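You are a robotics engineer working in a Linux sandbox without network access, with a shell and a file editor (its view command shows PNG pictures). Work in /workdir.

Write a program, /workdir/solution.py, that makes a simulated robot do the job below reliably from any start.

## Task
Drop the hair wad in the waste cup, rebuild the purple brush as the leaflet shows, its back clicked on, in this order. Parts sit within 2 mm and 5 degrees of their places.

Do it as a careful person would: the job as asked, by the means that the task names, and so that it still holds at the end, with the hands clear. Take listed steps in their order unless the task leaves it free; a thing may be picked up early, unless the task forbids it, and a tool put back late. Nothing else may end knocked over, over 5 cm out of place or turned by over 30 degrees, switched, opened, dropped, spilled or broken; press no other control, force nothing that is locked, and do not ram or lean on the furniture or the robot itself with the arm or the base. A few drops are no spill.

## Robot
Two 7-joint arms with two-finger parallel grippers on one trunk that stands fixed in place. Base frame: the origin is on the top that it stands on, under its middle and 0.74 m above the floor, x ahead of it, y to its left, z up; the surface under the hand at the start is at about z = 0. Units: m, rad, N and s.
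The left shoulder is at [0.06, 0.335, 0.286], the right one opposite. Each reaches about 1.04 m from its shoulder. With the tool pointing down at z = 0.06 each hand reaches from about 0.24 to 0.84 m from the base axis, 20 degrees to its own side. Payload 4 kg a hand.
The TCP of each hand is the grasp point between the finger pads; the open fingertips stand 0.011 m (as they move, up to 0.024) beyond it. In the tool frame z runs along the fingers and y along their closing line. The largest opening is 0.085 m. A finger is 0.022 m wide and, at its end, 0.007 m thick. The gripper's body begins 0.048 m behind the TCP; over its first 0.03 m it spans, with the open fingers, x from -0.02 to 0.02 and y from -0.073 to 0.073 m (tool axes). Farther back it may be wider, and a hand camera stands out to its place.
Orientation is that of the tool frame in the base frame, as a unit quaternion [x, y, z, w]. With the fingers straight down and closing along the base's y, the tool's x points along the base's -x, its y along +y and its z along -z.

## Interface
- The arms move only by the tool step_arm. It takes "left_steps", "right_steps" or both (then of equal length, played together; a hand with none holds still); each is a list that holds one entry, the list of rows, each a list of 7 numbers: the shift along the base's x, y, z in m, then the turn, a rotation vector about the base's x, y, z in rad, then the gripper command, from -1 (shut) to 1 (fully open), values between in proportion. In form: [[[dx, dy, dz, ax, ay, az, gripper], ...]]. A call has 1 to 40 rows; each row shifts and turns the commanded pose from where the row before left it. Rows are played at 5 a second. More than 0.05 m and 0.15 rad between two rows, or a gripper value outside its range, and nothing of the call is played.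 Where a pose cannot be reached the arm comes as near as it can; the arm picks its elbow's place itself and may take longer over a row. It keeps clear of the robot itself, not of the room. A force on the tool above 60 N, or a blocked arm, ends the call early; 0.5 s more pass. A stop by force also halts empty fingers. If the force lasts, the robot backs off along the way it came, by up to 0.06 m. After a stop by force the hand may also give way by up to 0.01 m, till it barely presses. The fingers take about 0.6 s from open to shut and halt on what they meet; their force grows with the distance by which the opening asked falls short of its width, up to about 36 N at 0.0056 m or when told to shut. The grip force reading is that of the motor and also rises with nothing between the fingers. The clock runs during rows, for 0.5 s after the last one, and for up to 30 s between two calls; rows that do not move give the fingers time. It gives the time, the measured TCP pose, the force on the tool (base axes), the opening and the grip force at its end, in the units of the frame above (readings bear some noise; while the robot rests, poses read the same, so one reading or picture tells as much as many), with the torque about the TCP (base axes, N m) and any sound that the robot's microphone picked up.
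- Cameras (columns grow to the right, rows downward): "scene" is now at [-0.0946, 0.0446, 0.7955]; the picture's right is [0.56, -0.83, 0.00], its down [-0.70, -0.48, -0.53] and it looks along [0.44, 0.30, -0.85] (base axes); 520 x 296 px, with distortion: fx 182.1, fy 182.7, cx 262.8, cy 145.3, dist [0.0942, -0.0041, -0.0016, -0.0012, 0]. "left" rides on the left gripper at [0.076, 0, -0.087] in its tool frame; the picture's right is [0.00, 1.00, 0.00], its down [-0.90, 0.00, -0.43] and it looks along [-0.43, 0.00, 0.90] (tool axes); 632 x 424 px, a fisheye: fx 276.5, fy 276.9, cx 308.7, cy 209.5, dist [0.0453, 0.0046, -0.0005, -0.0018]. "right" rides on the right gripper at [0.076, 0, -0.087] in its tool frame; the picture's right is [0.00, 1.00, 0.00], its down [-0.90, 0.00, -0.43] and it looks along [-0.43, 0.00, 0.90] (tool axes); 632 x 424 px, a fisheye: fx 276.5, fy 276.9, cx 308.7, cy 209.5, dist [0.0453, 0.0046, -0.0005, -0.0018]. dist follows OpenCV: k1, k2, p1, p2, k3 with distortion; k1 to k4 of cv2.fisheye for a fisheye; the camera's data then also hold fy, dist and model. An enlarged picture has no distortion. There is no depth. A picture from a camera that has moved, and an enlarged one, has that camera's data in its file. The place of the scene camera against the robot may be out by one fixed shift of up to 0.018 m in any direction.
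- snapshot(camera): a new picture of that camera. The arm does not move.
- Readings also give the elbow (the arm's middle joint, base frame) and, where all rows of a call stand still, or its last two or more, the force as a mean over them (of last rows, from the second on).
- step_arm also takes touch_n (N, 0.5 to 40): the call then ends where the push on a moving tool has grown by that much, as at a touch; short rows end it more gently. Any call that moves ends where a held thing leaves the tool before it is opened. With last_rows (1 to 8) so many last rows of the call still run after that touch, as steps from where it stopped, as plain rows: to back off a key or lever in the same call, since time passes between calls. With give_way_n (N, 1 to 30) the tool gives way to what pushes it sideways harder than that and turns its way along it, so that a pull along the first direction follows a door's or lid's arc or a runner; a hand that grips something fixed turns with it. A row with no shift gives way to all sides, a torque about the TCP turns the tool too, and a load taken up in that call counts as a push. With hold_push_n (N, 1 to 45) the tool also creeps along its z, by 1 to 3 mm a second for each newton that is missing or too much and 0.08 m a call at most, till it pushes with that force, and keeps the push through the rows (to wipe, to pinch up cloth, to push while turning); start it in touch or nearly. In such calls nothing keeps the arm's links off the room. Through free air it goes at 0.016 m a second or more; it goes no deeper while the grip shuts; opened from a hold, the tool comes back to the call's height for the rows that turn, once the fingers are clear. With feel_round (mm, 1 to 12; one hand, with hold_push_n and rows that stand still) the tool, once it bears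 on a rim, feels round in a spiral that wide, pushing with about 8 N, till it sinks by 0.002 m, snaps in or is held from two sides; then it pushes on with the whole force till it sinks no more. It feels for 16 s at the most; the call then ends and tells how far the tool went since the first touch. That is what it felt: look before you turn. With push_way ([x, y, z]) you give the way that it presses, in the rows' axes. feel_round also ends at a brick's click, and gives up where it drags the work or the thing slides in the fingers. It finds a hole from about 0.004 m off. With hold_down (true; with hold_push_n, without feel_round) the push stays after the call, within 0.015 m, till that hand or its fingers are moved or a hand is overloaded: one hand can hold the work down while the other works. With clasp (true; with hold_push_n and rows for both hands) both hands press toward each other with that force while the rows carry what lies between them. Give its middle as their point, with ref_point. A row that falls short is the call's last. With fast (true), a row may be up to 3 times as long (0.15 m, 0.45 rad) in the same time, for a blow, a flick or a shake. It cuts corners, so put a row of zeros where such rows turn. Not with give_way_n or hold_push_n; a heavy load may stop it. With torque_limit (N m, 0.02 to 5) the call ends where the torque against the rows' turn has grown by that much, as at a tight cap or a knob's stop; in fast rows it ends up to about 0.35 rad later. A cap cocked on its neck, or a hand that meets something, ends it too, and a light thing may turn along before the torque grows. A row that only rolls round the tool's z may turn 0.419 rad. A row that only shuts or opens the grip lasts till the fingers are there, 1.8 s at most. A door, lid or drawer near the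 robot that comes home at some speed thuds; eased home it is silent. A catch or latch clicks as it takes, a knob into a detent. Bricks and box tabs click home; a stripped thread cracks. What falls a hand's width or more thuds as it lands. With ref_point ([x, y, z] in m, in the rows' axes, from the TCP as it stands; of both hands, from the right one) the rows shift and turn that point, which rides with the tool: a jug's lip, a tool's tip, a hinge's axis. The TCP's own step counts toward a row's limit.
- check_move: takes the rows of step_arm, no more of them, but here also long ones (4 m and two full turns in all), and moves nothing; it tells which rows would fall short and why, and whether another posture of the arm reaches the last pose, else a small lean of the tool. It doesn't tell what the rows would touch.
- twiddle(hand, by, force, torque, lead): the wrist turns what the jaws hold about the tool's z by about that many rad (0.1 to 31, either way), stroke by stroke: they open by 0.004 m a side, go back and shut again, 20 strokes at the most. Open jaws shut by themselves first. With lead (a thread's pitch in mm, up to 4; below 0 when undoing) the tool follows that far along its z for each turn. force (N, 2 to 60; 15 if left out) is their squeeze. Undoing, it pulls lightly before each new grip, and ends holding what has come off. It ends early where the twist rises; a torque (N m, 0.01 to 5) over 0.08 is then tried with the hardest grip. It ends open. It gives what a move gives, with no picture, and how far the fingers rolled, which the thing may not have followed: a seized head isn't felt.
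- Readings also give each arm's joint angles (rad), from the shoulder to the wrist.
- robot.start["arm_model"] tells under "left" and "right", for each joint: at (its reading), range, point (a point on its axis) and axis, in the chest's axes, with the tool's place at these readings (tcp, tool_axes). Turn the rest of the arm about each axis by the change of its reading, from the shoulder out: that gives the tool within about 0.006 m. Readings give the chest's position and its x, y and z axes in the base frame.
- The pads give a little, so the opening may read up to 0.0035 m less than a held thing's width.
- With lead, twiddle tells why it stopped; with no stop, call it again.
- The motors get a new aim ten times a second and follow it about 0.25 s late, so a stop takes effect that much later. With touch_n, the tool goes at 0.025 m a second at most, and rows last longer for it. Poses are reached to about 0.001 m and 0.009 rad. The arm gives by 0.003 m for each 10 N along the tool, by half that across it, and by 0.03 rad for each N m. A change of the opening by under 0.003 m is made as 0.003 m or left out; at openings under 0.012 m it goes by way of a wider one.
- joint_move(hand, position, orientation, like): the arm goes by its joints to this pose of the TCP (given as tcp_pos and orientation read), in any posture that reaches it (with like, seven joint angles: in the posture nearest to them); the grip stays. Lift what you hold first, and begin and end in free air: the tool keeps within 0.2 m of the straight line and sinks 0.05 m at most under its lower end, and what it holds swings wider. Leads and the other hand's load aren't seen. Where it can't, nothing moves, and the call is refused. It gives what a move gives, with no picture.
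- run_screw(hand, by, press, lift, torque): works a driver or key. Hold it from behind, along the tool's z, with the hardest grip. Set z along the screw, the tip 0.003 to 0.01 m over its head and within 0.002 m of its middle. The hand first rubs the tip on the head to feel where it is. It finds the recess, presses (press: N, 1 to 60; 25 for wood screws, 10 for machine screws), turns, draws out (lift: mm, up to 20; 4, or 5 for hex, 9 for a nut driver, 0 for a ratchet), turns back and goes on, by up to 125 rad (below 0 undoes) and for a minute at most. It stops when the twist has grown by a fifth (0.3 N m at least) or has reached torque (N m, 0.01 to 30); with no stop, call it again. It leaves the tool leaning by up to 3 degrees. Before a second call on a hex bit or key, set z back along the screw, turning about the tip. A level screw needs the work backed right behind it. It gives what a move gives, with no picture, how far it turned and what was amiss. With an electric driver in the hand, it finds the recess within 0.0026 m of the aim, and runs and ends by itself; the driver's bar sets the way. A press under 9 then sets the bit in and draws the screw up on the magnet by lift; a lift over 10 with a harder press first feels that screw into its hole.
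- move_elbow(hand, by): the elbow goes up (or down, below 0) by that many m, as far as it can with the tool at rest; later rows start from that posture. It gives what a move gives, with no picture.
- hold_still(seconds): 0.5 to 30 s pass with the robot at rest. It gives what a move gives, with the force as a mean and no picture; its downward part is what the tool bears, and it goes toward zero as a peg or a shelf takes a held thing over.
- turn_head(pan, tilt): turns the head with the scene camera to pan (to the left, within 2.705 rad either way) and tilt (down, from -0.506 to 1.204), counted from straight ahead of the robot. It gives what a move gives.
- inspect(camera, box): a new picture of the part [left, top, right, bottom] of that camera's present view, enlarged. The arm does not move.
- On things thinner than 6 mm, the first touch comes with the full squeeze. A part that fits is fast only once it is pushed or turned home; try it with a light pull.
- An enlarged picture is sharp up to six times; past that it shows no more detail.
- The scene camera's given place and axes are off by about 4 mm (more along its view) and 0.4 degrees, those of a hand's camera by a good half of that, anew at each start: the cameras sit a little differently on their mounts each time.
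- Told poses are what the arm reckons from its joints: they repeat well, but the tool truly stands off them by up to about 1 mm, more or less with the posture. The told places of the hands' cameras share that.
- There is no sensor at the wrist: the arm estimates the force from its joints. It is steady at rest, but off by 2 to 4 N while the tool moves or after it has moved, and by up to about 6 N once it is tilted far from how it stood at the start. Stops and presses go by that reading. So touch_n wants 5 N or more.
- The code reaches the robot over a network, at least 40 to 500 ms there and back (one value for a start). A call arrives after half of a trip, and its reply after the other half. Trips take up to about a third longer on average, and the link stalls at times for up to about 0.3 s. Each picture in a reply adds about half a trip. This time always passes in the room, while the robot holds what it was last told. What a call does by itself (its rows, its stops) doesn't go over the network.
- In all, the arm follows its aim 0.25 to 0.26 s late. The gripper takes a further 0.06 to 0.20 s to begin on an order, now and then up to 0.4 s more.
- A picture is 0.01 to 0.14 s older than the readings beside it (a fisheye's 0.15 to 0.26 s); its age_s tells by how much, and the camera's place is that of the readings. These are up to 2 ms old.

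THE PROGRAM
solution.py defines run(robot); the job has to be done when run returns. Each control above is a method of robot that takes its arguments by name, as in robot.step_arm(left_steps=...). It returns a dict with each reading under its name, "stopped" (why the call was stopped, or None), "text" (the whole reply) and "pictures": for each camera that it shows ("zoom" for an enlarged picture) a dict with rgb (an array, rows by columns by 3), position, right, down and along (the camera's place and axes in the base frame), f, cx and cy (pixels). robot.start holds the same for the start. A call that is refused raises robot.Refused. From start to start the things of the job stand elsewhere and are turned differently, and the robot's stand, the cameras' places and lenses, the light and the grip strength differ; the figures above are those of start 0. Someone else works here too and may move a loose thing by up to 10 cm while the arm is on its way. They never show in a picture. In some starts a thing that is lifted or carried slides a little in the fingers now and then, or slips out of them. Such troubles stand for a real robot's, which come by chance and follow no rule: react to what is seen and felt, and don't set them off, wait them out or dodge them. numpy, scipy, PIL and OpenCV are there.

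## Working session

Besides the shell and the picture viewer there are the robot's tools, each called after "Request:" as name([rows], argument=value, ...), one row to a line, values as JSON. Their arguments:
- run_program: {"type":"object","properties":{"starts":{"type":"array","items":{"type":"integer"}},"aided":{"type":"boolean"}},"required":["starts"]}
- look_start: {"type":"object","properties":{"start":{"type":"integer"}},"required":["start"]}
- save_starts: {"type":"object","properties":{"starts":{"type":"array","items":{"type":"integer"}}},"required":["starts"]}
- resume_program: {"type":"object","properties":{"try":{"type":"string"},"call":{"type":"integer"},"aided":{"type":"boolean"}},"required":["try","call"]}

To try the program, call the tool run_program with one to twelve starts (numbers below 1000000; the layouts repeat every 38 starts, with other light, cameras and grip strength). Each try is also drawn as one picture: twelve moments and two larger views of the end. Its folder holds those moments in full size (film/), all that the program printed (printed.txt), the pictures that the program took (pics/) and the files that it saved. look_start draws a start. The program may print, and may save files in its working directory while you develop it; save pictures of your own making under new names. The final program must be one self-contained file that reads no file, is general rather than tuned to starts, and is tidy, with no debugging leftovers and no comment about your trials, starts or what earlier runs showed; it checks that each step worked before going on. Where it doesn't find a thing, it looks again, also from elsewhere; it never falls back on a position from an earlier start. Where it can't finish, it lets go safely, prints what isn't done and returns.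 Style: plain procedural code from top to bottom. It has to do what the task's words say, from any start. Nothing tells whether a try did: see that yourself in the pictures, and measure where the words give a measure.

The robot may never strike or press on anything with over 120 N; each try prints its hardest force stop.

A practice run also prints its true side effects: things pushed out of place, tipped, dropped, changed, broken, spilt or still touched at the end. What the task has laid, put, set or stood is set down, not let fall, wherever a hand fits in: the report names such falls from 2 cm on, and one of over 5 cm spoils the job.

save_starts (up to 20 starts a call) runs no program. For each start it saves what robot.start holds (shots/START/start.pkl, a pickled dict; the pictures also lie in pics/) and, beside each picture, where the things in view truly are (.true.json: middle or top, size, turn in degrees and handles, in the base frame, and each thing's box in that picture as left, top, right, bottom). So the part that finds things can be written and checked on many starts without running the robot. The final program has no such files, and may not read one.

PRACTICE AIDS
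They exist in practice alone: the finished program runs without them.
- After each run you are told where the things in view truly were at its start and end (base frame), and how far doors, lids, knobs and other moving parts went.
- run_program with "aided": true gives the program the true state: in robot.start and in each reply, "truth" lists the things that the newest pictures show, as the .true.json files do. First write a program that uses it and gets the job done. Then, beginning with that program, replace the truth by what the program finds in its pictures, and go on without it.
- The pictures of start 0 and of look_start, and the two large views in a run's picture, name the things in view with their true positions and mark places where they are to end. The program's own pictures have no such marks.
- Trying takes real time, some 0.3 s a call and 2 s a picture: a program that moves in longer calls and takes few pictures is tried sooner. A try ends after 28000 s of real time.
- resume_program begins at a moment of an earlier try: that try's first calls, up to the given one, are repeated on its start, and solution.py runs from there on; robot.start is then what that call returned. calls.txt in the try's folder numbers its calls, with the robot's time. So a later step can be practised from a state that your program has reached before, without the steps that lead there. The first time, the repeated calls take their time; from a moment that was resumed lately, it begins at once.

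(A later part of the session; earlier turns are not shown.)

```bash
cd /workdir; cp -r src src_ctx8; cat src/a_base.py src/b_see.py src/b2_comb.py
```

```text
"""Drop the hair wad in the waste cup, then rebuild the purple brush: cushion, ten pin rows, back.

A pose is a pair (position, rotation matrix) in the base frame. A thing's own x runs along its
length and its z is up. Lengths are in m; angles are in degrees where they are written as numbers.
"""
from collections import namedtuple
from itertools import product

import cv2
import numpy as np
from scipy.ndimage import gaussian_filter, gaussian_filter1d, map_coordinates
from scipy.optimize import least_squares
from scipy.spatial.transform import Rotation

UP = np.array([0.0, 0.0, 1.0])
DOWN = np.diag([-1.0, 1.0, -1.0])
SHOULDER = {"left": np.array([0.06, 0.33, 0.286]), "right": np.array([0.06, -0.33, 0.286])}
WRIST = 0.3095                                  # from the wrist's centre to the TCP
NEAREST, FARTHEST = 0.252, 0.72                 # the wrist's reach from its shoulder
CAMERA = np.array([0.076, 0.0, -0.087])         # a hand camera's place in the tool frame

BOARD_TOP = 0.012
HALF = {"cushion": (0.0455, 0.026, 0.008), "back": (0.049, 0.029, 0.007), "row": (0.041, 0.002, 0.0155),
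        "brush": (0.112, 0.022, 0.017), "wad": (0.04, 0.022, 0.004)}
# The things that are not one box, as several: (middle, yaw, half sizes).
SHAPES = {"brush": [((0.06, 0.0, 0.0), 0, (0.052, 0.024, 0.017)), ((-0.052, 0.0, -0.006), 0, (0.06, 0.015, 0.008))],
          "cup": [((0.0, 0.0, -0.025), yaw, (0.051, 0.021, 0.031)) for yaw in (0, 45, 90, 135)]}
TINTS = {"cushion": "red", "back": "purple", "wad": "hair"}
# Per thing: how high over its support it is looked for, and the least score that counts as seen.
LOOKS = {"frame": (0.028, 0.5), "cushion": (0.011, 0.4), "back": (0.008, 0.55),
         "brush": (0.014, 0.42), "wad": (0.008, 0.4), "cup": (0.055, 0.4)}
NECK, WAD_ON_BRUSH = np.array([-0.012, 0.0, 0.0]), np.array([0.073, 0.0, 0.025])    # in the brush's frame
GRIPS = {"cushion": (0.04, 0.056), "back": (0.05, 0.062), "row": (0.002, 0.0055), "brush": (0.009, 0.031),
         "wad": (0.012, 0.058)}                 # the widths that show a thing to be held
SPINE = (0.08, 0.084)                           # the same for a row that is gripped by its spine's ends
LEAN = 12                                       # the left hand's lean over the frame, to keep its wrist in reach
REST = {"left": np.array([0.34, 0.6, 0.25]), "right": np.array([0.32, -0.36, 0.25])}

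# A way to grip a thing: what speaks against it, the hand, its pose and opening on the way down, the
# widths that show a hold, by how much the fingertips may be stopped short by what lies below, and
# the thing's middle in the tool frame.
Grasp = namedtuple("Grasp", "cost hand tool opening widths slack load", defaults=[0.0, np.zeros(3)])

SEEN = {}                                       # each thing's pose as last seen
STOCK = set(range(10))                          # the holders whose rows have not been touched
NOW = {}                                        # the newest readings
SOUNDS = []                                     # what the microphone has picked up
HELD = {}                                       # for a hand that holds something, its grasp
MISSED = []                                     # the tool poses of grasps that failed
TRAIL = np.zeros(3)                             # where a held thing last was
OPENING = {"left": 0.085, "right": 0.085}       # the openings last asked for
MOUNT = np.zeros(6)                             # the left camera's shift and turn on its mount


class Setback(Exception):
    """A step went wrong, and may be tried again."""


# ---------------------------------------------------------------- poses

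def turn(vector):
    return Rotation.from_rotvec(vector).as_matrix()


def turn_between(a, b):
    return Rotation.from_matrix(b @ a.T).as_rotvec()


def yawed(degrees):
    return turn(UP * np.radians(degrees))


def yaw_of(R):
    return np.degrees(np.arctan2(R[1, 0], R[0, 0]))


def tilt_of(R):
    return np.degrees(np.arccos(np.clip(R[2, 2], -1, 1)))


def leaning(degrees):
    """The tool over a thing, closing across it, with the camera and the wrist toward its +x."""
    return yawed(180) @ turn([0, -np.radians(degrees), 0]) @ DOWN


def at(pose, points):
    """Points of a pose's own frame in the base frame."""
    return np.asarray(points, float) @ pose[1].T + pose[0]


def within(pose, points):
    """Points of the base frame in a pose's own frame."""
    return (np.asarray(points, float) - pose[0]) @ pose[1]


def shifted(pose, by):
    return pose[0] + by, pose[1]


def nudged(pose, change):
    """A pose shifted and turned in its own axes by six numbers."""
    return at(pose, change[:3]), pose[1] @ turn(change[3:])


def reversed_(pose):
    return pose[0], pose[1] @ yawed(180)


def backed(tool, distance):
    """A tool pose drawn back along the fingers."""
    return at(tool, [0, 0, -distance]), tool[1]


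def relative(tool, pose):
    return within(tool, pose[0]), tool[1].T @ pose[1]


def attached(tool, held):
    """The pose of a thing that has a pose in the frame of a tool."""
    return at(tool, held[0]), tool[1] @ held[1]


def carrying(held, pose):
    """The tool's pose that brings a thing, held at a pose in the tool frame, to a pose."""
    R = pose[1] @ held[1].T
    return pose[0] - R @ held[0], R


def unit(vector):
    return vector / np.linalg.norm(vector)


def block(half, count=9):
    """A grid of points that fills a box."""
    return np.stack(np.meshgrid(*[np.linspace(-1, 1, n) for n in (count, count, 3)]), -1).reshape(-1, 3) * half


def grid(along, heights):
    """Points in the upright plane through a thing's length, from its middle."""
    return np.array([[x, 0.0, z] for x in along for z in heights])


# ---------------------------------------------------------------- arms

def tcp(hand):
    return np.array(NOW[hand + "_tcp_pos"], float), Rotation.from_quat(NOW[hand + "_orientation"]).as_matrix()


def wrist(hand, pose):
    return at(pose, [0, 0, -WRIST]) - SHOULDER[hand]


def reach(hand, pose):
    return np.linalg.norm(wrist(hand, pose))


def bearing(hand, pose):
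    return np.arctan2(*wrist(hand, pose)[1::-1])


def roll_and_lean(hand, pose):
    """The tool's turn about the vertical, wound as the last joint's range allows, and its lean."""
    axis = np.cross(-UP, pose[1][:, 2])
    sine = np.linalg.norm(axis)
    lean = axis * np.arctan2(sine, -pose[1][2, 2]) / max(sine, 1e-9)
    roll = np.radians(yaw_of(turn(-lean) @ pose[1] @ DOWN)) - bearing(hand, pose)
    return roll % (2 * np.pi) - 2 * np.pi + bearing(hand, pose), lean


def reachable(hand, pose):
    unwound = np.degrees(bearing(hand, pose) - roll_and_lean(hand, pose)[0])
    return NEAREST < reach(hand, pose) < FARTHEST and 15 < unwound < 345


def rows_along(poses):
    return [np.r_[b[0] - a[0], turn_between(a[1], b[1])] for a, b in zip(poses, poses[1:])]


def poses_between(hand, start, end, step):
    """Poses a row apart along a straight line, bowed out where the wrist would come too near its shoulder."""
    (roll0, lean0), (roll1, lean1) = roll_and_lean(hand, start), roll_and_lean(hand, end)
    nearest = min(NEAREST + 0.004, reach(hand, start), reach(hand, end))
    swing = abs(roll1 - roll0) + np.linalg.norm(lean1 - lean0)
    count = int(max(np.linalg.norm(end[0] - start[0]) / step, swing / 0.14)) + 1
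    while True:
        poses = []
        for t in np.arange(1, count) / count:
            R = turn(lean0 + t * (lean1 - lean0)) @ turn(UP * (roll0 + t * (roll1 - roll0))) @ DOWN
            pose = start[0] + t * (end[0] - start[0]), R
            while reach(hand, pose) < nearest - 0.001:
                pose = shifted(pose, 0.002 * unit(wrist(hand, pose) * [1, 1, 0]))
            poses.append(pose)
        if np.all(np.linalg.norm(np.reshape(rows_along([start, *poses, end]), (-1, 2, 3)), axis=2) < [0.049, 0.148]):
            return poses + [end]
        count += 1


def path(hand, stops, step):
    poses = [tcp(hand)]
    for stop in stops:
        if stop is stops[-1] or np.abs(rows_along([poses[-1], stop])).max() > 0.002:
            poses += poses_between(hand, poses[-1], stop, step)
    return poses


def steps(hand, rows):
    command = float(np.clip(2 * OPENING[hand] / 0.085 - 1, -1, 1))
    return {hand + "_steps": [[[float(v) for v in row] + [command] for row in rows]]}


def play(robot, hand, rows, **options):
    """Play rows; tell whether all of them ran."""
    for first in range(0, len(rows), 40):
        reply = robot.step_arm(**steps(hand, rows[first:first + 40]), **options)
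        NOW.update(reply)
        SOUNDS.append(str(reply.get("heard")))
        if hand in HELD:
            TRAIL[:] = tcp(hand)[0]
        if NOW["stopped"]:
            return False
    return True


def heard(*words):
    return any(word in sound for word in words for sound in SOUNDS)


def go(robot, hand, *stops, step=0.04, **options):
    return play(robot, hand, rows_along(path(hand, stops, step)), **options)


def grip(robot, hand, opening):
    OPENING[hand] = opening
    play(robot, hand, [np.zeros(6)])
    return NOW[hand + "_gripper_width"]


def unfold(robot, hand, pose):
    """Come down from the wall shelf, then go to a pose in the plain, elbow-up posture."""
    down = (pose[0] - tcp(hand)[0]) * [1, 0, 1]
    play(robot, hand, [np.r_[down / 8, 0, 0, 0]] * 8)
    side = -1 if hand == "left" else 1
    spin = np.pi - bearing(hand, pose) + roll_and_lean(hand, pose)[0]
    posture = [side * bearing(hand, pose), 0.2, 0.0, 1.7, 0.0, 1.25, side * spin]
    NOW.update(robot.joint_move(hand=hand, position=pose[0].tolist(), like=[float(q) for q in posture],
                                orientation=Rotation.from_matrix(pose[1]).as_quat().tolist()))
    if NOW["stopped"]:
        raise Setback(NOW["stopped"])


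# ---------------------------------------------------------------- pictures

def camera_pose(picture):
    axes = np.c_[picture["right"], picture["down"], picture["along"]]
    return nudged((np.array(picture["position"]), axes), picture.get("mount", MOUNT))


def project(picture, points):
    x, y, z = np.moveaxis(within(camera_pose(picture), points), -1, 0)
    if picture.get("model") != "fisheye":
        return np.stack([picture["cx"] + picture["f"] * x / z, picture["cy"] + picture["f"] * y / z], -1)
    radius = np.hypot(x, y) + 1e-12
    angle = np.arctan2(radius, z)
    scale = angle * np.polyval(np.r_[picture["dist"][::-1], 1], angle ** 2) / radius
    return np.stack([picture["cx"] + picture["f"] * x * scale, picture["cy"] + picture["fy"] * y * scale], -1)


def colours(picture, pixels):
    """The colours at a two-dimensional array of pixel places."""
    return cv2.remap(picture["rgb"].astype(np.float32), pixels.astype(np.float32), None, cv2.INTER_LINEAR,
                     borderMode=cv2.BORDER_REPLICATE)


def in_view(picture, pixels):
    height, width = picture["rgb"].shape[:2]
    u, v = pixels[..., 0], pixels[..., 1]
    inside = (u > 2) & (v > 2) & (u < width - 3) & (v < height - 3)
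    if picture.get("model") == "fisheye":
        inside &= np.hypot(u - picture["cx"], v - picture["cy"]) < 1.13 * picture["f"]
    return inside


def look(robot):
    play(robot, "left", [np.zeros(6)])
    return dict(robot.snapshot(camera="left")["pictures"]["left"])


def look_closely(robot, points):
    """An enlarged picture round these points."""
    play(robot, "left", [np.zeros(6)])
    first = robot.start["pictures"]["left"]
    then = np.array(robot.start["left_tcp_pos"]), Rotation.from_quat(robot.start["left_orientation"]).as_matrix()
    pixels = project(first, at(then, within(tcp("left"), points)))
    size = np.array(first["rgb"].shape[1::-1])
    half = np.clip(np.ptp(pixels, axis=0).max() / 2 + 14, 53, size[1] / 2 - 1)
    middle = np.clip((pixels.min(0) + pixels.max(0)) / 2, half, size - half)
    box = [int(v) for v in np.r_[middle - half, middle + half]]
    return dict(robot.inspect(camera="left", box=box)["pictures"]["zoom"])


# ---------------------------------------------------------------- finding things

def ramp(value, low, high):
    return np.clip((value - low) / (high - low), 0, 1).astype(np.float32)


def tangle(image):
    """How strong an image's fine grain is in its weakest direction, and that against the strongest, as logarithms."""
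    dy, dx = np.gradient(image)
    both, aligned = gaussian_filter(dx ** 2 + dy ** 2, 2), np.abs(gaussian_filter((dx + 1j * dy) ** 2, 2))
    weakest, strongest = np.log(np.maximum([both - aligned, both + aligned], 1e-6) / 2) / 2
    return weakest, weakest - strongest


def tint_map(picture, tint):
    """How much each pixel of a whole picture has a tint, from 0 to 1."""
    maps = picture.setdefault("maps", {})
    if not maps:
        red, green, blue = np.moveaxis(np.log(cv2.GaussianBlur(picture["rgb"].astype(np.float32), (0, 0), 0.7) + 4), -1, 0)
        red, blue = red - green, blue - green
        light = green - cv2.medianBlur((40 * green).astype(np.uint8), 151) / 40
        maps["red"] = ramp(red, 0.25, 0.45)
        maps["purple"] = ramp(np.minimum(red + blue, blue), -0.07, 0.13)
        maps["blue"] = ramp(blue - red, 0.1, 0.3)
        maps["yellow"] = ramp(blue, -0.2, -0.55) * ramp(blue, -0.85, -0.7) * ramp(light, -0.5, -0.1)
        maps["white"] = ramp(blue, -0.35, -0.05) * ramp(blue, 0.25, 0.15) * ramp(light, -0.5, 0.1)
        (grain, evenness), (warmth, flush, shade) = tangle(green), gaussian_filter([red - blue, red + blue, light], (0, 2, 2))
        maps["hair"] = (ramp(grain, -3.75, -3.35) * ramp(evenness, -1.6, -0.65) * ramp(shade, 0.13, -0.5)
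                        * ramp(warmth, 0.13, 0.35) * ramp(warmth, 0.85, 0.7) * ramp(flush, -0.28, -0.14))
        maps["litter"] = np.maximum.reduce([maps["red"], ramp(blue, 0.05, 0.15), ramp(blue, -0.5, -0.6), maps["hair"]])
    return maps[tint]


def slab(x, y, half_length, half_width, middle=0.0):
    return (np.abs(x - middle) <= half_length) & (np.abs(y) <= half_width)


def pattern(name, x, y):
    """Where a thing shows which tint, seen from above: (tint, area with it, area without it)."""
    if name == "brush":
        shaft = slab(x, y, 0.04, 0.011, -0.07) | slab(x, y, 0.007, 0.011, 0.012)
        band = slab(x, y, 0.015, 0.009, -0.012)
        return [("yellow", shaft, slab(x, y, 0.07, 0.022, -0.05)), ("white", band, slab(x, y, 0.04, 0.018, -0.02))]
    if name == "cup":
        return [("blue", np.hypot(x, y) < 0.052, np.hypot(x, y) < 0.066)]
    if name == "frame":
        rim = slab(x, y, 0.049, 0.029) & ~slab(x, y, 0.043, 0.023)
        return [("purple", rim, slab(x, y, 0.056, 0.036)),
                ("purple", slab(x, y, 0.035, 0.011, -0.14), slab(x, y, 0.035, 0.025, -0.14))]
    length, width, _ = HALF[name]
    return [(TINTS[name], slab(x, y, length, width), slab(x, y, length + 0.01, width + 0.01))]


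def match(picture, name, centre, span, yaws, step):
    """The best level pose for a thing's pattern within a span round a centre, and its score."""
    size = int({"brush": 0.125, "frame": 0.18}.get(name, 0.07) / step)
< truncated lines 357-382 >
...e": 360}.get(name, 180)
    _, (place, R) = match(picture, name, np.r_[near[:2], floor(near) + height], span, range(0, turns, 5), 0.003)
    if np.abs(place - near)[:2].max() > span - 0.004:
        return None
    ray = place - camera_pose(picture)[0]
    yaws = [0] if name == "cup" else yaw_of(R) + np.arange(-5, 5.1)
    found = []
    for rise in 0.0, 0.017, 0.034:
        centre = place + ray / ray[2] * (floor(place) + height + rise - place[2])
        score, pose = match(picture, name, centre, 0.008, yaws, 0.001)
        found.append((score - 3 * rise, pose))
        if not overlaps(name, pose):
            break
    score, pose = max(found, key=lambda option: option[0])
    return pose if score > least else None


# ---------------------------------------------------------------- things that lie askew

def scattered(near, ranges):
    """Many random poses round a point, within ranges of x, y, z, yaw, pitch and roll."""
    guesses = np.random.default_rng(0).uniform(-1, 1, (20000, 6)) * ranges
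    return near + guesses[:, :3], Rotation.from_euler("ZYX", guesses[:, 3:]).as_matrix()


def evolve(rate, poses, spread, rounds):
    """Improve many poses by trial: the best rated are copied with ever smaller random changes. The best comes first."""
    random = np.random.default_rng(0)
    for shrink in 0.85 ** np.arange(rounds):
        best = np.argsort(-rate(poses))[np.arange(2000) % 100]
        change = random.normal(size=(2000, 6)) * spread * shrink * (random.random((2000, 6)) < 0.5)
        change[:100] = 0
        poses = poses[0][best] + (poses[1][best] @ change[:, :3, None])[..., 0], poses[1][best] @ turn(change[:, 3:])
    return poses


def mean_at(picture, name, poses, points):
    """For each of many poses, the mean of a picture's map over some of its points."""
    pixels = project(picture, poses[0][:, None] + points @ poses[1].transpose(0, 2, 1))
    return map_coordinates(picture[name], [pixels[..., 1], pixels[..., 0]], order=1).mean(1)


def rate_box(pictures, half, poses):
    """For a box at many poses, the evidence within its outline in pictures, summed face by face."""
    total, face = 0.0, np.array(list(product((-1, 1), *[np.linspace(-0.85, 0.85, 5)] * 2)))
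    for picture, axis in product(pictures, range(3)):
        rays = poses[0] - picture["position"]
        area = np.abs(np.sum(poses[1][:, :, axis] * rays, 1)) / np.linalg.norm(rays, axis=1) ** 3 / half[axis]
        total = total + area * mean_at(picture, "evidence", poses, np.roll(face, axis, 1) * half)
    return total


def loose_box(pictures, name, near):
    """The pose of the wad, the cushion or the back, however it lies near a point, from its tint in several pictures."""
    maps = [dict(picture, evidence=gaussian_filter(tint_map(picture, TINTS[name]), 2) - 0.4) for picture in pictures]
    poses = scattered(near, [0.03, 0.03, 0.03, np.pi, 1.0, np.pi / 2])
    places, turns = evolve(lambda poses: rate_box(maps, HALF[name], poses), poses, [0.006] * 3 + [0.3, 0.2, 0.2], 18)
    return places[0], turns[0] if turns[0, 2, 2] > 0 else turns[0] @ DOWN


# ---------------------------------------------------------------- measuring by edges

def outline(rings, eye, sides=(0, 1, 2, 3), hole=False):
    """Points on the silhouette of a stack of rectangles (half length, half width, height), seen from
    an eye in their own frame, each with its edge's direction and the way out of the material."""
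    rings = np.array(rings)
    edges = []
    for side in sides:
        axis, sign = side % 2, 1 if side < 2 else -1
        slope = (rings[:, axis] - sign * eye[axis]) / (eye[2] - rings[:, 2])
        ring = rings[np.argmin(slope) if hole else np.argmax(slope)]
        out, along = sign * np.eye(3)[axis], np.eye(3)[1 - axis]
        for t in np.linspace(-1, 1, 24 if axis else 14) * (rings[:, 1 - axis].min() - 0.005):
            edges.append([out * ring[axis] + along * t + UP * ring[2], along, -out if hole else out])
    return edges


def edges_of(name, eye, opening):
    """A thing's edges; the cushion is no wider than the opening of the fingers that squash it."""
    if name == "frame":
        edges = (outline([(0.049, 0.0292, 0.0)], eye, sides=(1, 3))
                 + outline([(0.0428, 0.024, 0.0), (0.0428, 0.024, -0.006)], eye, hole=True))
    elif name == "cushion":
        rings = np.array([(0.0457, 0.026, 0.008), (0.0457, 0.026, 0.0), (0.041, 0.0198, -0.008)])
        edges = outline(rings * [1, min(1.0, opening / 0.052), 1], eye)
    else:
        edges = outline([(0.0465, 0.0268, 0.007), (0.0478, 0.028, 0.0062), (0.0485, 0.0287, 0.004),
                         (0.049, 0.0287, -0.007)], eye)
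    return np.moveaxis(np.array(edges), 1, 0)


def edge_tint(name, rgb):
    red, green, blue = np.moveaxis(rgb, -1, 0)
    if name == "cushion":
        return (red - np.maximum(green, blue)) / (red + green + 20)
    return (blue - green) / (blue + green + 20)


def trace(picture, name, pose, edges, span):
    """For each edge point the pixel, within a span across the edge, where the thing's tint ends;
    with the picture's way across the edge there, and whether the edge is clear."""
    points, along, out = edges
    pixels = project(picture, at(pose, points))
    tangent = project(picture, at(pose, points + 0.001 * along)) - pixels
    tangent /= np.linalg.norm(tangent, axis=1)[:, None]
    normal = tangent[:, ::-1] * [-1, 1]
    normal *= np.sign(np.sum(normal * (project(picture, at(pose, points + 0.001 * out)) - pixels), 1))[:, None]
    pitch = max(0.5, span * picture["f"] / np.linalg.norm(pose[0] - picture["position"]) / 14)
    offsets = np.arange(-26, 27) * pitch
    line = pixels[:, None] + offsets[:, None] * normal[:, None]
    profile = np.mean([colours(picture, line + k * tangent[:, None]) for k in (-3, -1.5, 0, 1.5, 3)], 0)
    tint = gaussian_filter1d(edge_tint(name, profile), 2, axis=1)
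    drop = tint[:, 6:-18] - tint[:, 18:-6]
    index = np.argmax(drop, 1) + 12
    window = np.take_along_axis(profile, (index[:, None] + np.arange(-10, 11))[..., None], 1) ** 2.2
    outside = window[:, -3:].mean(1, keepdims=True)
    contrast = window[:, :3].mean(1, keepdims=True) - outside
    share = np.clip(np.sum((window - outside) * contrast, 2) / (np.sum(contrast ** 2, 2) + 1e-9), 0, 1)
    found = pixels + (offsets[index] + (share.sum(1) - 10.5) * pitch)[:, None] * normal
    return found, normal, (drop.max(1) > 0.05) & in_view(picture, found)


def softened(misfits, span):
    """Misfits in units of their doubt, the large ones toned down. A whole edge is good to about 0.2 mm."""
    return misfits / (1 + (6 * misfits / span) ** 2) ** 0.25 / 0.001


def fit(pictures, name, guess, doubt, spans=(0.008, 0.004, 0.002, 0.001), mount_doubt=1e-6):
    """Fit a thing's pose, and the camera's place on its mount, to the thing's edges in pictures.
    The doubts are how far the guesses may be out. Gives the pose, the mount and the share of edge that fits."""
    start = np.r_[np.zeros(6), MOUNT]
    doubts = np.r_[doubt, np.ones(6) * mount_doubt]
    state = start
    for span in spans:
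        pose, traced = nudged(guess, state[:6]), []
        for picture in pictures:
            picture = dict(picture, mount=state[6:])
            edges = edges_of(name, within(pose, camera_pose(picture)[0]), picture.get("squeezed", 0.085))
            scale = np.linalg.norm(pose[0] - picture["position"]) / picture["f"]
            traced.append((picture, edges[0], scale) + trace(picture, name, pose, edges, span))

        def misfits(values):
            moved = nudged(guess, values[:6])
            return np.concatenate([
                scale * np.sum((project(dict(seen, mount=values[6:]), at(moved, points)) - found) * normal, 1)[clear]
                for seen, points, scale, found, normal, clear in traced])

        state = least_squares(lambda values: np.r_[softened(misfits(values), span), (values - start) / doubts],
                              state, x_scale=np.minimum(doubts, 0.001)).x
    share = np.sum(np.abs(misfits(state)) < 0.0006) / sum(len(item[1]) for item in traced)
    return nudged(guess, state[:6]), state[6:], share


# ---------------------------------------------------------------- seeing pin rows

def greyness(rgb):
    """How much colours are of the rows' neutral grey, from 0 to 1."""
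    red, green, blue = np.moveaxis(rgb, -1, 0)
    return ramp((np.abs(red - green) + np.abs(blue - green)) / (green + 10), 0.45, 0.15) * ramp(green, 25, 60)


def sampled(picture, pose, x, y):
    """The colours on a grid level with the top of a row at this pose."""
    x, y = np.meshgrid(x, y, indexing="ij")
    return colours(picture, project(picture, at(pose, np.stack([x, y, 0 * x + 0.0155], -1))))


def spine_at(picture, pose):
    """The pose of a row that stands within 6 mm to either side of a pose, or None."""
    across = np.arange(-98, 99) * 0.0001
    profile = np.log(sampled(picture, pose, np.linspace(-0.036, 0.03, 23), across).min(-1) + 8).mean(0)
    left, middle, right = [np.correlate(profile, np.repeat(weights, 11) / 11 / sum(weights)) for weights in (
        [1, 1, 0, 0, 0, 0, 0], [0, 0, 1, 1, 1, 0, 0], [0, 0, 0, 0, 0, 1, 1])]
    best = np.argmax(2 * middle - left - right)
    if middle[best] - max(left[best], right[best]) < 0.22:
        return None
    return shifted(pose, pose[1][:, 1] * across[best + 38])


def bar_end(picture, point, half, way):
    """The pixel, near a point, where a grey bar of this half width ends, going up (-1) or down (1) the
    picture; and how clear that end is. A pin, being thin, may also lean to either side."""
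    along, across = np.mgrid[-130:131, -50:51] * 0.0001
    scale = picture["f"] / within(camera_pose(picture), point)[2]
    pixels = project(picture, point) + scale * np.stack([across, way * along], -1)
    x, y = along[110:-110, 22:-22], np.abs(across[110:-110, 22:-22])
    grey = greyness(colours(picture, pixels))
    before, beyond, beside = [cv2.matchTemplate(grey, (area / area.sum()).astype(np.float32), cv2.TM_CCORR) for area in (
        (y < half) & (x < 0), (y < half) & (x > 0), (np.abs(y - half - 0.0005) < 0.0003) & (x < 0))]
    scores = before - np.maximum(beyond, beside) if half < 0.001 else before * (before - beyond) * (np.arange(45) == 22)
    i, j = np.unravel_index(np.argmax(scores), scores.shape)
    return pixels[i + 20, j + 28], scores[i, j]


def fit_ends(picture, guess):
    """The pose of a row in the fingers, from its nearest pin's tip and the two ends of its spine."""
    points = np.array([[0.0375, 0.0, -0.0308], [0.041, 0.0, -0.003], [-0.041, 0.0, 0.0]])
    top = shifted(guess, 0.0155 * guess[1][:, 2])
    found, scores = zip(*[bar_end(picture, point, *bar) for point, bar in zip(
        at(top, points), [(0.0006, -1), (0.0018, -1), (0.0012, 1)])])
    doubts = np.array([0.003, 0.0003, 0.003, 0.05, 0.06, 0.001])
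    blur = 0.001 * picture["f"]
    change = least_squares(lambda change: np.r_[
        (project(picture, at(nudged(top, change), points)) - found).ravel() / blur, change / doubts],
        np.zeros(6), x_scale=doubts).x
    top = nudged(top, change)
    return shifted(top, -0.0155 * top[1][:, 2]), np.array(scores)


def stripe_maps(picture, near, known):
    """A picture with maps of its fine relief and of its stripes, these as complex numbers with twice the
    angle across them. The stripes of known things, given as (corners, direction), are left out."""
    millimetre = 0.001 * picture["f"] / np.linalg.norm(near - picture["position"])
    light = np.log(picture["rgb"].min(2) + 8.0)
    fine, coarse, broad = [gaussian_filter(light, size * millimetre) for size in (0.3, 0.8, 2.5)]
    slope = (np.gradient(fine - coarse, axis=1) + 1j * np.gradient(fine - coarse, axis=0)) * millimetre
    stripes = gaussian_filter(slope ** 2 / (np.abs(slope) ** 2 + 0.0006), millimetre)
    for corners, direction in known:
        if within(camera_pose(picture), corners)[:, 2].min() > 0.05:
            area = cv2.fillConvexPoly(np.zeros(light.shape), cv2.convexHull(np.int32(project(picture, corners))), 1)
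            u, v = project(picture, corners.mean(0) + 0.001 * direction) - project(picture, corners.mean(0))
            stripes[(area > 0) & (np.abs(np.angle(stripes / (v - 1j * u) ** 2)) < 0.8)] = 0
    return dict(picture, relief=np.tanh(6 * (fine - broad)), stripes=stripes)


def rate_stripes(picture, poses):
    """How well a picture's stripes agree with the pins, and with the spine, of rows at many poses."""
    def agreement(points, axis):
        across = (project(picture, poses[0] + 0.001 * poses[1][:, :, axis]) - project(picture, poses[0])) @ [1j, -1]
        return (mean_at(picture, "stripes", poses, points) * np.exp(-2j * np.angle(across))).real

    pins = agreement(grid(np.linspace(-0.036, 0.036, 8), (-0.0125, -0.0015, 0.0095)), 2)
    beyond = agreement(np.r_[grid((-0.042, 0.042), (-0.005, 0.005)), grid(np.linspace(-0.03, 0.03, 4), [-0.0185])], 2)
    return pins - 0.3 * np.maximum(beyond, 0), agreement(grid(np.linspace(-0.038, 0.038, 8), [0.015]), 0)


def rate_relief(picture, poses):
    """How much lighter a picture is on the pins, and on the spine, of rows at many poses than beside them."""
    places, heights = np.arange(-10, 11) * 0.0037, (-0.0135, -0.0025, 0.0085)
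    pins, gaps, beyond, spine = [mean_at(picture, "relief", poses, points) for points in (
        grid(places, heights), grid(places[1:] - 0.00185, heights),
        np.r_[grid(places, [-0.017]), grid((-0.0407, 0.0407), (-0.01, -0.005, 0.0, 0.005))],
        grid(np.linspace(-0.04, 0.04, 12), [0.014]))]
    return (pins - gaps) / 2 - 0.3 * np.maximum(beyond, 0), spine


def rate_row(pictures, rate, poses):
    """How well pictures show the pins, and the spine, of rows at many poses; a view of the pins counts as it faces them."""
    rays = poses[0] - np.array([[picture["position"]] for picture in pictures])
    facing = np.abs(np.sum(poses[1][:, :, 1] * rays, 2)) / np.linalg.norm(rays, axis=2)
    pins, spine = np.moveaxis([rate(picture, poses) for picture in pictures], 1, 0)
    return np.sum(facing * pins + 0.3 * spine, 0) / np.sum(facing + 0.3, 0), np.average(pins, 0, facing)


def loose_row(pictures, near, known):
    """The pose of the middle of a pin row that lies any way round within 8 cm of a point, or None."""
    for _ in range(3):
        maps = [stripe_maps(picture, near, known) for picture in pictures]
        poses = scattered(near, [0.08, 0.08, 0.025, np.pi, 0.3, np.pi])
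        poses = evolve(lambda poses: rate_row(maps, rate_stripes, poses)[0], poses, [0.012, 0.008, 0.008, 0.5, 0.2, 0.2], 16)
        poses = evolve(lambda poses: rate_row(maps, rate_relief, poses)[0], poses, [0.003, 0.001, 0.001, 0.06, 0.03, 0.03], 12)
        pose = poses[0][0], poses[1][0]
        if rate_row(maps, rate_relief, poses)[1][0] > 0.12:
            return pose
        known = known + [(at(pose, block((0.045, 0.003, 0.019), 2)), pose[1][:, 2])]
    return None
```

```bash
cd /workdir; cat src/c_plan.py
```

```text
# ---------------------------------------------------------------- the table and what is on it

def floor(points):
    """The height of the frame, the board or the table under these points."""
    if "frame" not in SEEN:
        return BOARD_TOP
    x, y, _ = np.moveaxis(within(SEEN["frame"], points), -1, 0)
    return np.select([slab(x, y, 0.049, 0.029), slab(x, y + 0.055, 0.35, 0.12, -0.0445)], [0.04, BOARD_TOP], 0.0)


def holder(index):
    """The pose of the middle of a row that stands in a holder, with x pointing away from the frame."""
    return nudged(SEEN["frame"], np.array([0.0355 - 0.042 * index, -0.107, -0.0125, 0, 0, -np.pi / 2]))


def handle():
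    return shifted(SEEN["frame"], SEEN["frame"][1] @ [-0.115, 0.0, 0.003]), (0.066, 0.015, 0.009)


def obstacles(name):
    """Boxes (pose, half sizes) round the fixtures, and round the loose things other than this one."""
    frame = SEEN["frame"]
    boxes = [((at(frame, middle), frame[1]), half) for middle, half in [
        ([0.0, 0.0, -0.09], (1.0, 1.0, 0.05)),                      # the table
        ([-0.0445, -0.055, -0.04], (0.35, 0.12, 0.012)),            # the board
        ([0.0, 0.0, -0.014], (0.055, 0.034, 0.014)),                # the cradle
        ([-0.13, 0.0, -0.014], (0.016, 0.021, 0.017))]]             # the handle's rest
    boxes += [(shifted(holder(index), -0.0155 * UP), (0.0425, 0.0055, 0.013)) for index in range(10)]
    boxes += [(holder(index), HALF["row"]) for index in STOCK] + [handle()]
    for other in set(SEEN) - {name, "frame"}:
        for middle, yaw, half in SHAPES.get(other) or [(np.zeros(3), 0, HALF[other])]:
            boxes.append((attached(SEEN[other], (middle, yawed(yaw))), half))
    return boxes


def gap(points, boxes):
    """The least distance of each set of points from boxes; below zero inside one."""
    return np.min([np.max(np.abs(within(pose, points)) - half, axis=-1).min(-1) for pose, half in boxes], axis=0)


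def leaflet_gap(points):
    """The least distance of points from the space behind the board where the leaflet's tent stands."""
    x, y, z = np.moveaxis(within(SEEN["frame"], points), -1, 0)
    return np.max([y + 0.205 + 0.364 * z, z - 0.235, -0.375 - x], axis=0).min()


def overlaps(name, pose):
    """Whether a thing at this pose would run into others, and so must lie on top of them."""
    if name not in HALF or "frame" not in SEEN:
        return False
    return gap(at(pose, block(HALF[name], 21) * [0.9, 0.4, 0] + 0.004 * UP), obstacles(name)) < 0


# ---------------------------------------------------------------- moving about and looking round

def route(hand, pose, height):
    """The stops on the way to a pose: up to a height, across, and down. A way that passes the
    board's end takes the hand, or its load, over the middle of that end, well clear of the leaflet."""
    stops = [shifted(end, UP * max(0.0, height - end[0][2])) for end in (tcp(hand), pose)]
    if "frame" in SEEN:
        gate, load = at(SEEN["frame"], [-0.43, -0.055, 0.0]), HELD[hand].load if hand in HELD else np.zeros(3)
        if (stops[0][0][1] > gate[1] + 0.1) != (stops[1][0][1] > gate[1] + 0.1):
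            passing = min(poses_between(hand, *stops, 0.01), key=lambda stop: abs(stop[0][1] - gate[1]))
            stops.insert(1, shifted(passing, [min(0.0, gate[0] - at(passing, load)[0]), 0.0, 0.0]))
    return stops + [pose]


def has_way(robot, hand, *stops):
    """Whether the robot's own joints and body let a hand go by these stops."""
    poses = path(hand, stops, 0.04)
    rows = rows_along(poses[:-1:len(poses) // 39 + 1] + poses[-1:])
    return "every row is in reach" in robot.check_move(**steps(hand, rows))["text"]


def travel(robot, hand, pose, height=0.13):
    if not go(robot, hand, *route(hand, pose, height)):
        why = NOW["stopped"]
        go(robot, hand, shifted(tcp(hand), 0.03 * UP))
        raise Setback(why)
    if np.linalg.norm(tcp(hand)[0] - pose[0]) > 0.01:
        if hand not in HELD:
            unfold(robot, hand, (REST[hand], leaning(0)))
        raise Setback(f"the {hand} hand fell short")
    if abs(NOW[hand + "_joint angles"][2]) > 0.8:
        NOW.update(robot.move_elbow(hand=hand, by=0.3))


def rest(robot, hand):
    if np.linalg.norm(tcp(hand)[0] - REST[hand]) > 0.02:
        travel(robot, hand, (REST[hand], leaning(0)), 0.16)


def viewpoint(pose, lean, distance):
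    """The left tool's pose that shows a thing clear of the fingers and their load, from as near as arm and leaflet allow."""
    R, shape = pose[1] @ leaning(lean), hand_points(OPENING["left"])
    sight = unit(np.array([-0.05 if "left" in HELD else -0.27, 0.0, 1.0]))
    for far in np.arange(distance, 0.4, 0.01):
        tool = pose[0] - R @ (CAMERA + far * sight), R
        if reachable("left", tool) and leaflet_gap(at(tool, shape)) > 0:
            return far, tool
    return np.inf, None


def go_to_view(robot, pose, distance, yaws=(0, 180), leans=(0, 15, -15, 30)):
    """Bring the left camera over a thing, from the best of these sides and with the best of these leans.
    Tells whether the arm gets there."""
    rest(robot, "right")
    options = [(*viewpoint((pose[0], pose[1] @ yawed(yaw)), lean, distance), lean) for yaw in yaws for lean in leans]
    for _, tool, _ in sorted(options, key=lambda option: option[0] + 0.0015 * abs(option[2] - leans[0])):
        if tool is not None and has_way(robot, "left", *route("left", tool, 0.13)):
            travel(robot, "left", tool)
            return True
    return False


def survey(robot, names, spots=((0.335, 0.47), (0.335, 0.12), (0.4, 0.7), (0.45, -0.1), (0.27, 0.3), (0.45, 0.3))):
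    """Look over the table from above, from one spot after another, till these things are seen."""
    for x, y in spots:
        missing = [name for name in names if name not in SEEN]
        if not missing:
            return
        rest(robot, "right")
        travel(robot, "left", (np.array([x, y, 0.27]), leaning(0)))
        picture = look(robot)
        for name in missing:
            pose = search(picture, name, np.array([x, y, 0.0]), 0.3)
            if pose is not None:
                SEEN[name] = pose
    missing = [name for name in names if name not in SEEN]
    if missing:
        raise Setback("not found: " + ", ".join(missing))


def find(robot, name, distance=0.2):
    """Look at a thing from close by, following it if it is not where it was."""
    for _ in range(4):
        survey(robot, [name])
        before = SEEN.pop(name)
        go_to_view(robot, (before[0], yawed(yaw_of(before[1]))), distance)
        picture = look(robot)
        if name == "cushion" and "back" in SEEN:
            SEEN["back"] = search(picture, "back", before[0], 0.13) or SEEN["back"]
        pose = search(picture, name, before[0], 0.13)
        if pose is not None:
            SEEN[name] = pose
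            if np.linalg.norm((pose[0] - before[0])[:2]) < 0.025:
                return pose
    raise Setback(f"lost sight of the {name}")


def find_brush(robot):
    """The yellow brush's pose; where it overlaps other things, views from both its sides give its height and slope."""
    level = find(robot, "brush", 0.26)
    resting = np.r_[level[0][:2], floor(level[0]) + 0.015], level[1]
    if gap(at(resting, block((0.11, 0.02, 0.011), 31)), obstacles("brush")) > 0:
        return level
    eyes, rays, normals = [], [], []
    for yaws in (90, 60, 120), (-90, -60, -120):
        if not go_to_view(robot, level, 0.26, yaws, (10, -5)):
            return level
        picture = look(robot)
        pose = search(picture, "brush", level[0], 0.06)
        if pose is None:
            return level
        eyes.append(camera_pose(picture)[0])
        rays.append(pose[0] - eyes[-1])
        normals.append(np.cross(rays[-1], pose[1][:, 0]))
    lengths = np.linalg.lstsq(np.c_[rays[0], -rays[1]], eyes[1] - eyes[0], rcond=None)[0]
    along = unit(np.cross(*normals))
    along *= np.sign(along @ level[1][:, 0])
    across = unit(np.cross(UP, along))
    SEEN["brush"] = np.mean(eyes + lengths[:, None] * rays, axis=0), np.c_[along, across, np.cross(along, across)]
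    return SEEN["brush"]


def views_round(robot, point, take_picture):
    """Pictures of a point from three sides."""
    grip(robot, "left", 0.085)
    pictures = []
    for yaw in -120, 0, 120:
        go_to_view(robot, (point, yawed(yaw)), 0.2, (0, 20, -20), (15, 0, -15))
        pictures.append(take_picture(robot))
    return pictures


def locate(robot, name):
    """The pose of the wad, the cushion or the back, however it lies."""
    near = np.r_[find(robot, name)[0][:2], 0.03]
    SEEN[name] = loose_box(views_round(robot, near, look), name, near)
    return SEEN[name]


def calibrate(robot):
    """Find the empty frame's exact place, and how the left camera sits on its mount, from views all round."""
    frame, pictures = SEEN["frame"], []
    for yaw, lean, distance, aside in (180, -10, 0.18, 0.0), (-90, 15, 0.17, -0.085), (-90, 15, 0.17, 0.085), (0, LEAN, 0.15, 0.0):
        tool = viewpoint((at(frame, [aside, 0.0, 0.0]), frame[1] @ yawed(yaw)), lean, distance)[1]
        if tool is not None:
            travel(robot, "left", tool, 0.1)
            pictures.append(look_closely(robot, at(frame, block((0.06, 0.04, 0.0)))))
    pose, mount, share = fit(pictures, "frame", frame, [0.01, 0.01, 0.0003, 0.001, 0.001, 0.05],
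                             (0.006, 0.004, 0.002, 0.001, 0.001), np.array([0.003] * 3 + [0.004] * 3))
    if share < 0.6:
        del SEEN["frame"]
        try:
            survey(robot, ["frame"])
        finally:
            SEEN.setdefault("frame", frame)
        raise Setback("the views of the frame don't agree")
    SEEN["frame"], MOUNT[:] = pose, mount


def free_spot(robot, name):
    """A place for a thing on the bare table beside the board, long enough for the brush, that both hands reach."""
    beside = at(SEEN["frame"], [-0.5, -0.18, 0.0]) * [1, 1, 0]
    rest(robot, "right")
    travel(robot, "left", (beside + [-0.03, 0.03, 0.27], leaning(0)))
    picture = look(robot)
    for x, y in sorted(product(np.arange(-4, 5) * 0.02, np.arange(-10, 2) * 0.02), key=np.linalg.norm):
        spot = beside + [x, y, 0.0]
        area = spot + block((0.13, 0.07, 0.0), 30)
        pixels = project(picture, area)[None].astype(np.float32)
        littered = cv2.remap(tint_map(picture, "litter"), pixels, None, cv2.INTER_LINEAR) * in_view(picture, pixels)
        if name in SEEN:
            littered *= gap(area[:, None], [(SEEN[name], HALF[name])]) > 0.03
        far_end = spot + [0.08, 0.0, 0.05], leaning(0)
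        if littered.mean() < 0.004 and not floor(area).any() and reachable("left", far_end):
            return spot
    raise Setback("no free place on the table")


# ---------------------------------------------------------------- taking and putting down

def fingertip(opening):
    """How far the fingertips stand beyond the TCP."""
    return np.sqrt(0.057 ** 2 - (opening / 2 - 0.0063) ** 2) - 0.033


def hand_points(opening):
    """Points in the tool frame on the fingers, which thicken away from their tips, and on knuckles, camera and wrist."""
    fingers = [[x, side * (opening / 2 + y * (0.007 + 0.45 * back)), fingertip(opening) - back] for x, side, y, back in product(
        np.linspace(-0.011, 0.011, 5), (-1, 1), (0.0, 0.5, 1.0), (0.0, 0.008, 0.018, 0.03, 0.045))]
    knuckles = product((-0.02, 0.02), np.linspace(-1, 1, 5) * (0.056 + 0.2 * opening), [-0.055])
    return np.array([*fingers, *knuckles, *product([0.1], (-0.02, 0.02), [-0.085]),
                     *product((-0.04, 0.04), (-0.04, 0.04), (-0.1, -0.2))])


def gripping(pose, point, lean, width):
    """The tool's pose with its fingertips, shut on this width, at a point of a thing."""
    R = pose[1] @ leaning(lean)
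    return at(pose, point) - R[:, 2] * fingertip(width), R


def approaches(axis):
    """Tool orientations that close about along an axis, each with what speaks against it and its skew."""
    for levelling, lean, side in product((0.0, 0.5, 1.0), np.radians(np.arange(-45, 46, 7.5)), (-1, 1)):
        closing = side * unit(axis * [1, 1, 1.001 - levelling])
        along = turn(closing * lean) @ unit(closing * closing[2] - UP)
        skew = np.linalg.norm(np.cross(axis, closing))
        if skew < 0.45 and along[2] < -0.7 and (skew > 0.05 or not levelling):
            yield 12 * skew ** 2 + 2 * np.arccos(-along[2]), skew, np.c_[np.cross(closing, along), closing, along]


def grasps_on(pose, axis, points, opening, widths, slack=0.0, cost=0.0):
    """The left hand's grasps that close along one of a thing's own axes, the fingertips 7 mm past one of its points."""
    grasps, width = [], np.mean(widths)
    for (awkward, skew, R), point, aside in product(approaches(pose[1][:, axis]), points, [0.0] if axis else [0.0, -0.007, 0.007]):
        tool = at(pose, point) + R @ [aside, 0.0, skew * width / 2 + 0.007 - fingertip(width)], R
        grasps.append(Grasp(cost + awkward + 35 * (abs(point[0]) + abs(aside)), "left", tool, opening, widths, slack))
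    return grasps


def swept(opening, width):
    """Points in the tool frame that the hand passes as it comes down open and shuts to a width."""
    return np.concatenate([hand_points(opening) - [0.0, 0.0, back] for back in (0.008, 0.02, 0.035)]
                          + [hand_points(narrower) for narrower in np.linspace(opening, width, 5)])


def best_grasp(robot, name, grasps):
    """The best of these grasps that is in reach and leaves room for the hand, or None."""
    grasps = [grasp for grasp in grasps if all(reachable(grasp.hand, backed(grasp.tool, back)) for back in (0.0, 0.04))]
    shapes = {sizes: swept(*sizes) for sizes in {(grasp.opening, grasp.widths[0]) for grasp in grasps}}
    boxes, ranked = obstacles(name), []
    for grasp in grasps:
        points = at(backed(grasp.tool, grasp.slack), shapes[grasp.opening, grasp.widths[0]])
        room = gap(points, boxes)
        misses = sum(np.abs(at(grasp.tool, 0.04 * np.eye(3)) - at(tool, 0.04 * np.eye(3))).max() < 0.015 for tool in MISSED)
        if room > 0.001:
            crowding = 500 * max(0.0, 0.008 - room) + 200 * max(0.0, -leaflet_gap(points))
            ranked.append(grasp._replace(cost=grasp.cost + crowding + 1.5 * misses))
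    for _ in range(min(len(ranked), 40)):
        best = min(ranked, key=lambda grasp: grasp.cost)
        if has_way(robot, best.hand, *route(best.hand, backed(best.tool, 0.04), 0.13), best.tool):
            return best
        ranked = [grasp._replace(cost=grasp.cost + np.allclose(grasp.tool[1], best.tool[1]))
                  for grasp in ranked if grasp is not best]
    return None


def holds(hand):
    return HELD[hand].widths[0] < NOW[hand + "_gripper_width"] < HELD[hand].widths[1]


def let_go(robot, hand, opening):
    HELD.pop(hand, None)
    grip(robot, hand, opening)
    go(robot, hand, backed(tcp(hand), 0.045), step=0.015)


def close_on(robot, grasp):
    """Come down along the fingers and grip."""
    hand, tool = grasp.hand, grasp.tool
    grip(robot, hand, grasp.opening)
    nearby = np.linalg.norm((tool[0] - tcp(hand)[0])[:2]) < 0.025 and np.allclose(tool[1], tcp(hand)[1], atol=0.3)
    travel(robot, hand, backed(tool, 0.04), 0.0 if nearby else 0.13)
    touched = not go(robot, hand, tool, step=0.005, touch_n=7)
    if within(tool, tcp(hand)[0])[2] > -max(0.004, grasp.slack):
        growth = fingertip(np.mean(grasp.widths)) - fingertip(grasp.opening) - 0.0015
        if touched and growth > 0.001:
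            go(robot, hand, backed(tcp(hand), growth))
        HELD[hand] = grasp
        grip(robot, hand, 0.0)
        if holds(hand):
            return
    MISSED.append(tool)
    let_go(robot, hand, grasp.opening)
    raise Setback(f"the {hand} hand missed its grip")


def rate_drag(name, pose, touch, change, boxes):
    """What speaks against dragging a thing by a shift and a turn about the touching tool: what it and
    the fingers meet on the way, and how little room and reach there is at the end to grip it."""
    way = [(touch[0] + t * change[:3], turn(t * change[3:]) @ touch[1]) for t in np.linspace(0, 1, 7)]
    poses = [attached(tool, relative(touch, pose)) for tool in way]
    rubbing = gap(np.array([at(passed, block(np.subtract(HALF[name], 0.002), 11)) for passed in poses]), boxes)
    blocked = gap(np.array([at(backed(tool, 0.014), hand_points(0.0)) for tool in way]), boxes).min() < 0
    blocked |= not all(reachable("left", tool) for tool in way) or leaflet_gap(at(poses[-1], block(HALF[name], 2))) < 0
    place, yaw = poses[-1][0], yaw_of(poses[-1][1])
    if name == "row":
        place, yaw = at(poses[-1], [0.0, 0.0, 0.014]), yaw + 90
    tools = [gripping((place, yawed(yaw)), [x, 0.0, floor(place) + 0.007 - place[2]], 0, 0.085) for x in (-0.007, 0.0, 0.007)]
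    room = gap(np.array([at(tool, hand_points(0.085)) for tool in tools]), boxes).max()
    return (10 * blocked + 10 * np.linalg.norm(change[:3]) + abs(change[5]) - 1500 * np.minimum(rubbing, 0).mean()
            + 300 * max(0.0, 0.006 - room) + 50 * max(0.0, 0.21 - reach("left", tools[1])))


def drag(robot, name, pose):
    """Drag a thing that can't be gripped where it lies, under the left hand's shut fingertips, to where it can."""
    axes, boxes = np.argsort(HALF[name])[1:], obstacles(name)
    points = np.array(list(product((-0.45, 0.45), np.linspace(-0.73, 0.73, 5)))) @ np.diag(HALF[name])[axes]
    touch = best_grasp(robot, name, [touch for axis in axes for touch in grasps_on(pose, axis, points, 0.0, (0.0, 0.0), 0.016)])
    if touch is not None:
        changes = [np.r_[far * yawed(yaw_of(pose[1]) + way)[:, 0], 0, 0, spin] for far, way, spin in product(
            (0.018, 0.03, 0.05, 0.09), range(0, 360, 30), (0.0, -0.3, 0.3, -0.7, 0.7))]
        change = min(changes, key=lambda change: rate_drag(name, pose, touch.tool, change, boxes))
        MISSED.append(touch.tool)
        grip(robot, "left", 0.0)
        travel(robot, "left", backed(touch.tool, 0.04))
        go(robot, "left", touch.tool, step=0.003, touch_n=6)
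        play(robot, "left", [np.zeros(6)] * 3 + [change / 20] * 20, hold_push_n=3)
        TRAIL[:] = pose[0] + change[:3]
        let_go(robot, "left", 0.0)


def take(robot, name, pose, grasps):
    """Grip a thing with the best of these grasps; gives the hand, and the thing's pose in its tool frame."""
    grasp = best_grasp(robot, name, grasps)
    if grasp is None:
        drag(robot, name, pose)
        raise Setback(f"no room to grip the {name} where it lay")
    close_on(robot, grasp._replace(load=within(grasp.tool, pose[0])))
    return grasp.hand, relative(tcp(grasp.hand), pose)


def lift(robot, hand, name, pose):
    """Lift a gripped thing, drawing it out first where it lies under the handle."""
    (bar, half), points = handle(), at(pose, block(HALF[name], 21))
    low = points[points[:, 2] < bar[0][2] - half[2]]
    if len(low) and gap(low * [1, 1, 0] + bar[0] * UP, [(bar, half)]) < 0.003:
        nearest = at(bar, [np.clip(within(bar, pose[0])[0], -half[0], half[0]), 0, 0])
        raised = shifted(tcp(hand), 0.002 * UP)
        go(robot, hand, raised, shifted(raised, 0.025 * unit((pose[0] - nearest) * [1, 1, 0])), step=0.005, touch_n=8)
    if not go(robot, hand, shifted(tcp(hand), 0.03 * UP), step=0.005, touch_n=10):
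        MISSED.append(HELD[hand].tool)
        raise Setback(f"the {name} did not come up")


def carry(robot, hand, name, pose, height):
    """Travel with a thing in the hand; it counts as unseen from here on."""
    SEEN.pop(name, None)
    if holds(hand):
        travel(robot, hand, pose, height)
    if not holds(hand):
        raise Setback(f"the {name} slipped out")


def set_down(robot, hand, tool):
    """Lower what is held to about a tool pose, till it touches, and let go."""
    if go(robot, hand, shifted(tool, 0.012 * UP), step=0.005, touch_n=8):
        go(robot, hand, shifted(tool, -0.012 * UP), step=0.002, touch_n=6)
    let_go(robot, hand, HELD[hand].opening)


def put_back(robot):
    """Set down whatever the hands still hold where they took it."""
    for hand, grasp in list(HELD.items()):
        if grip(robot, hand, 0.0) > grasp.widths[0] / 2:
            go(robot, hand, *route(hand, shifted(grasp.tool, 0.04 * UP), 0.11))
            set_down(robot, hand, grasp.tool)
        HELD.pop(hand, None)
```

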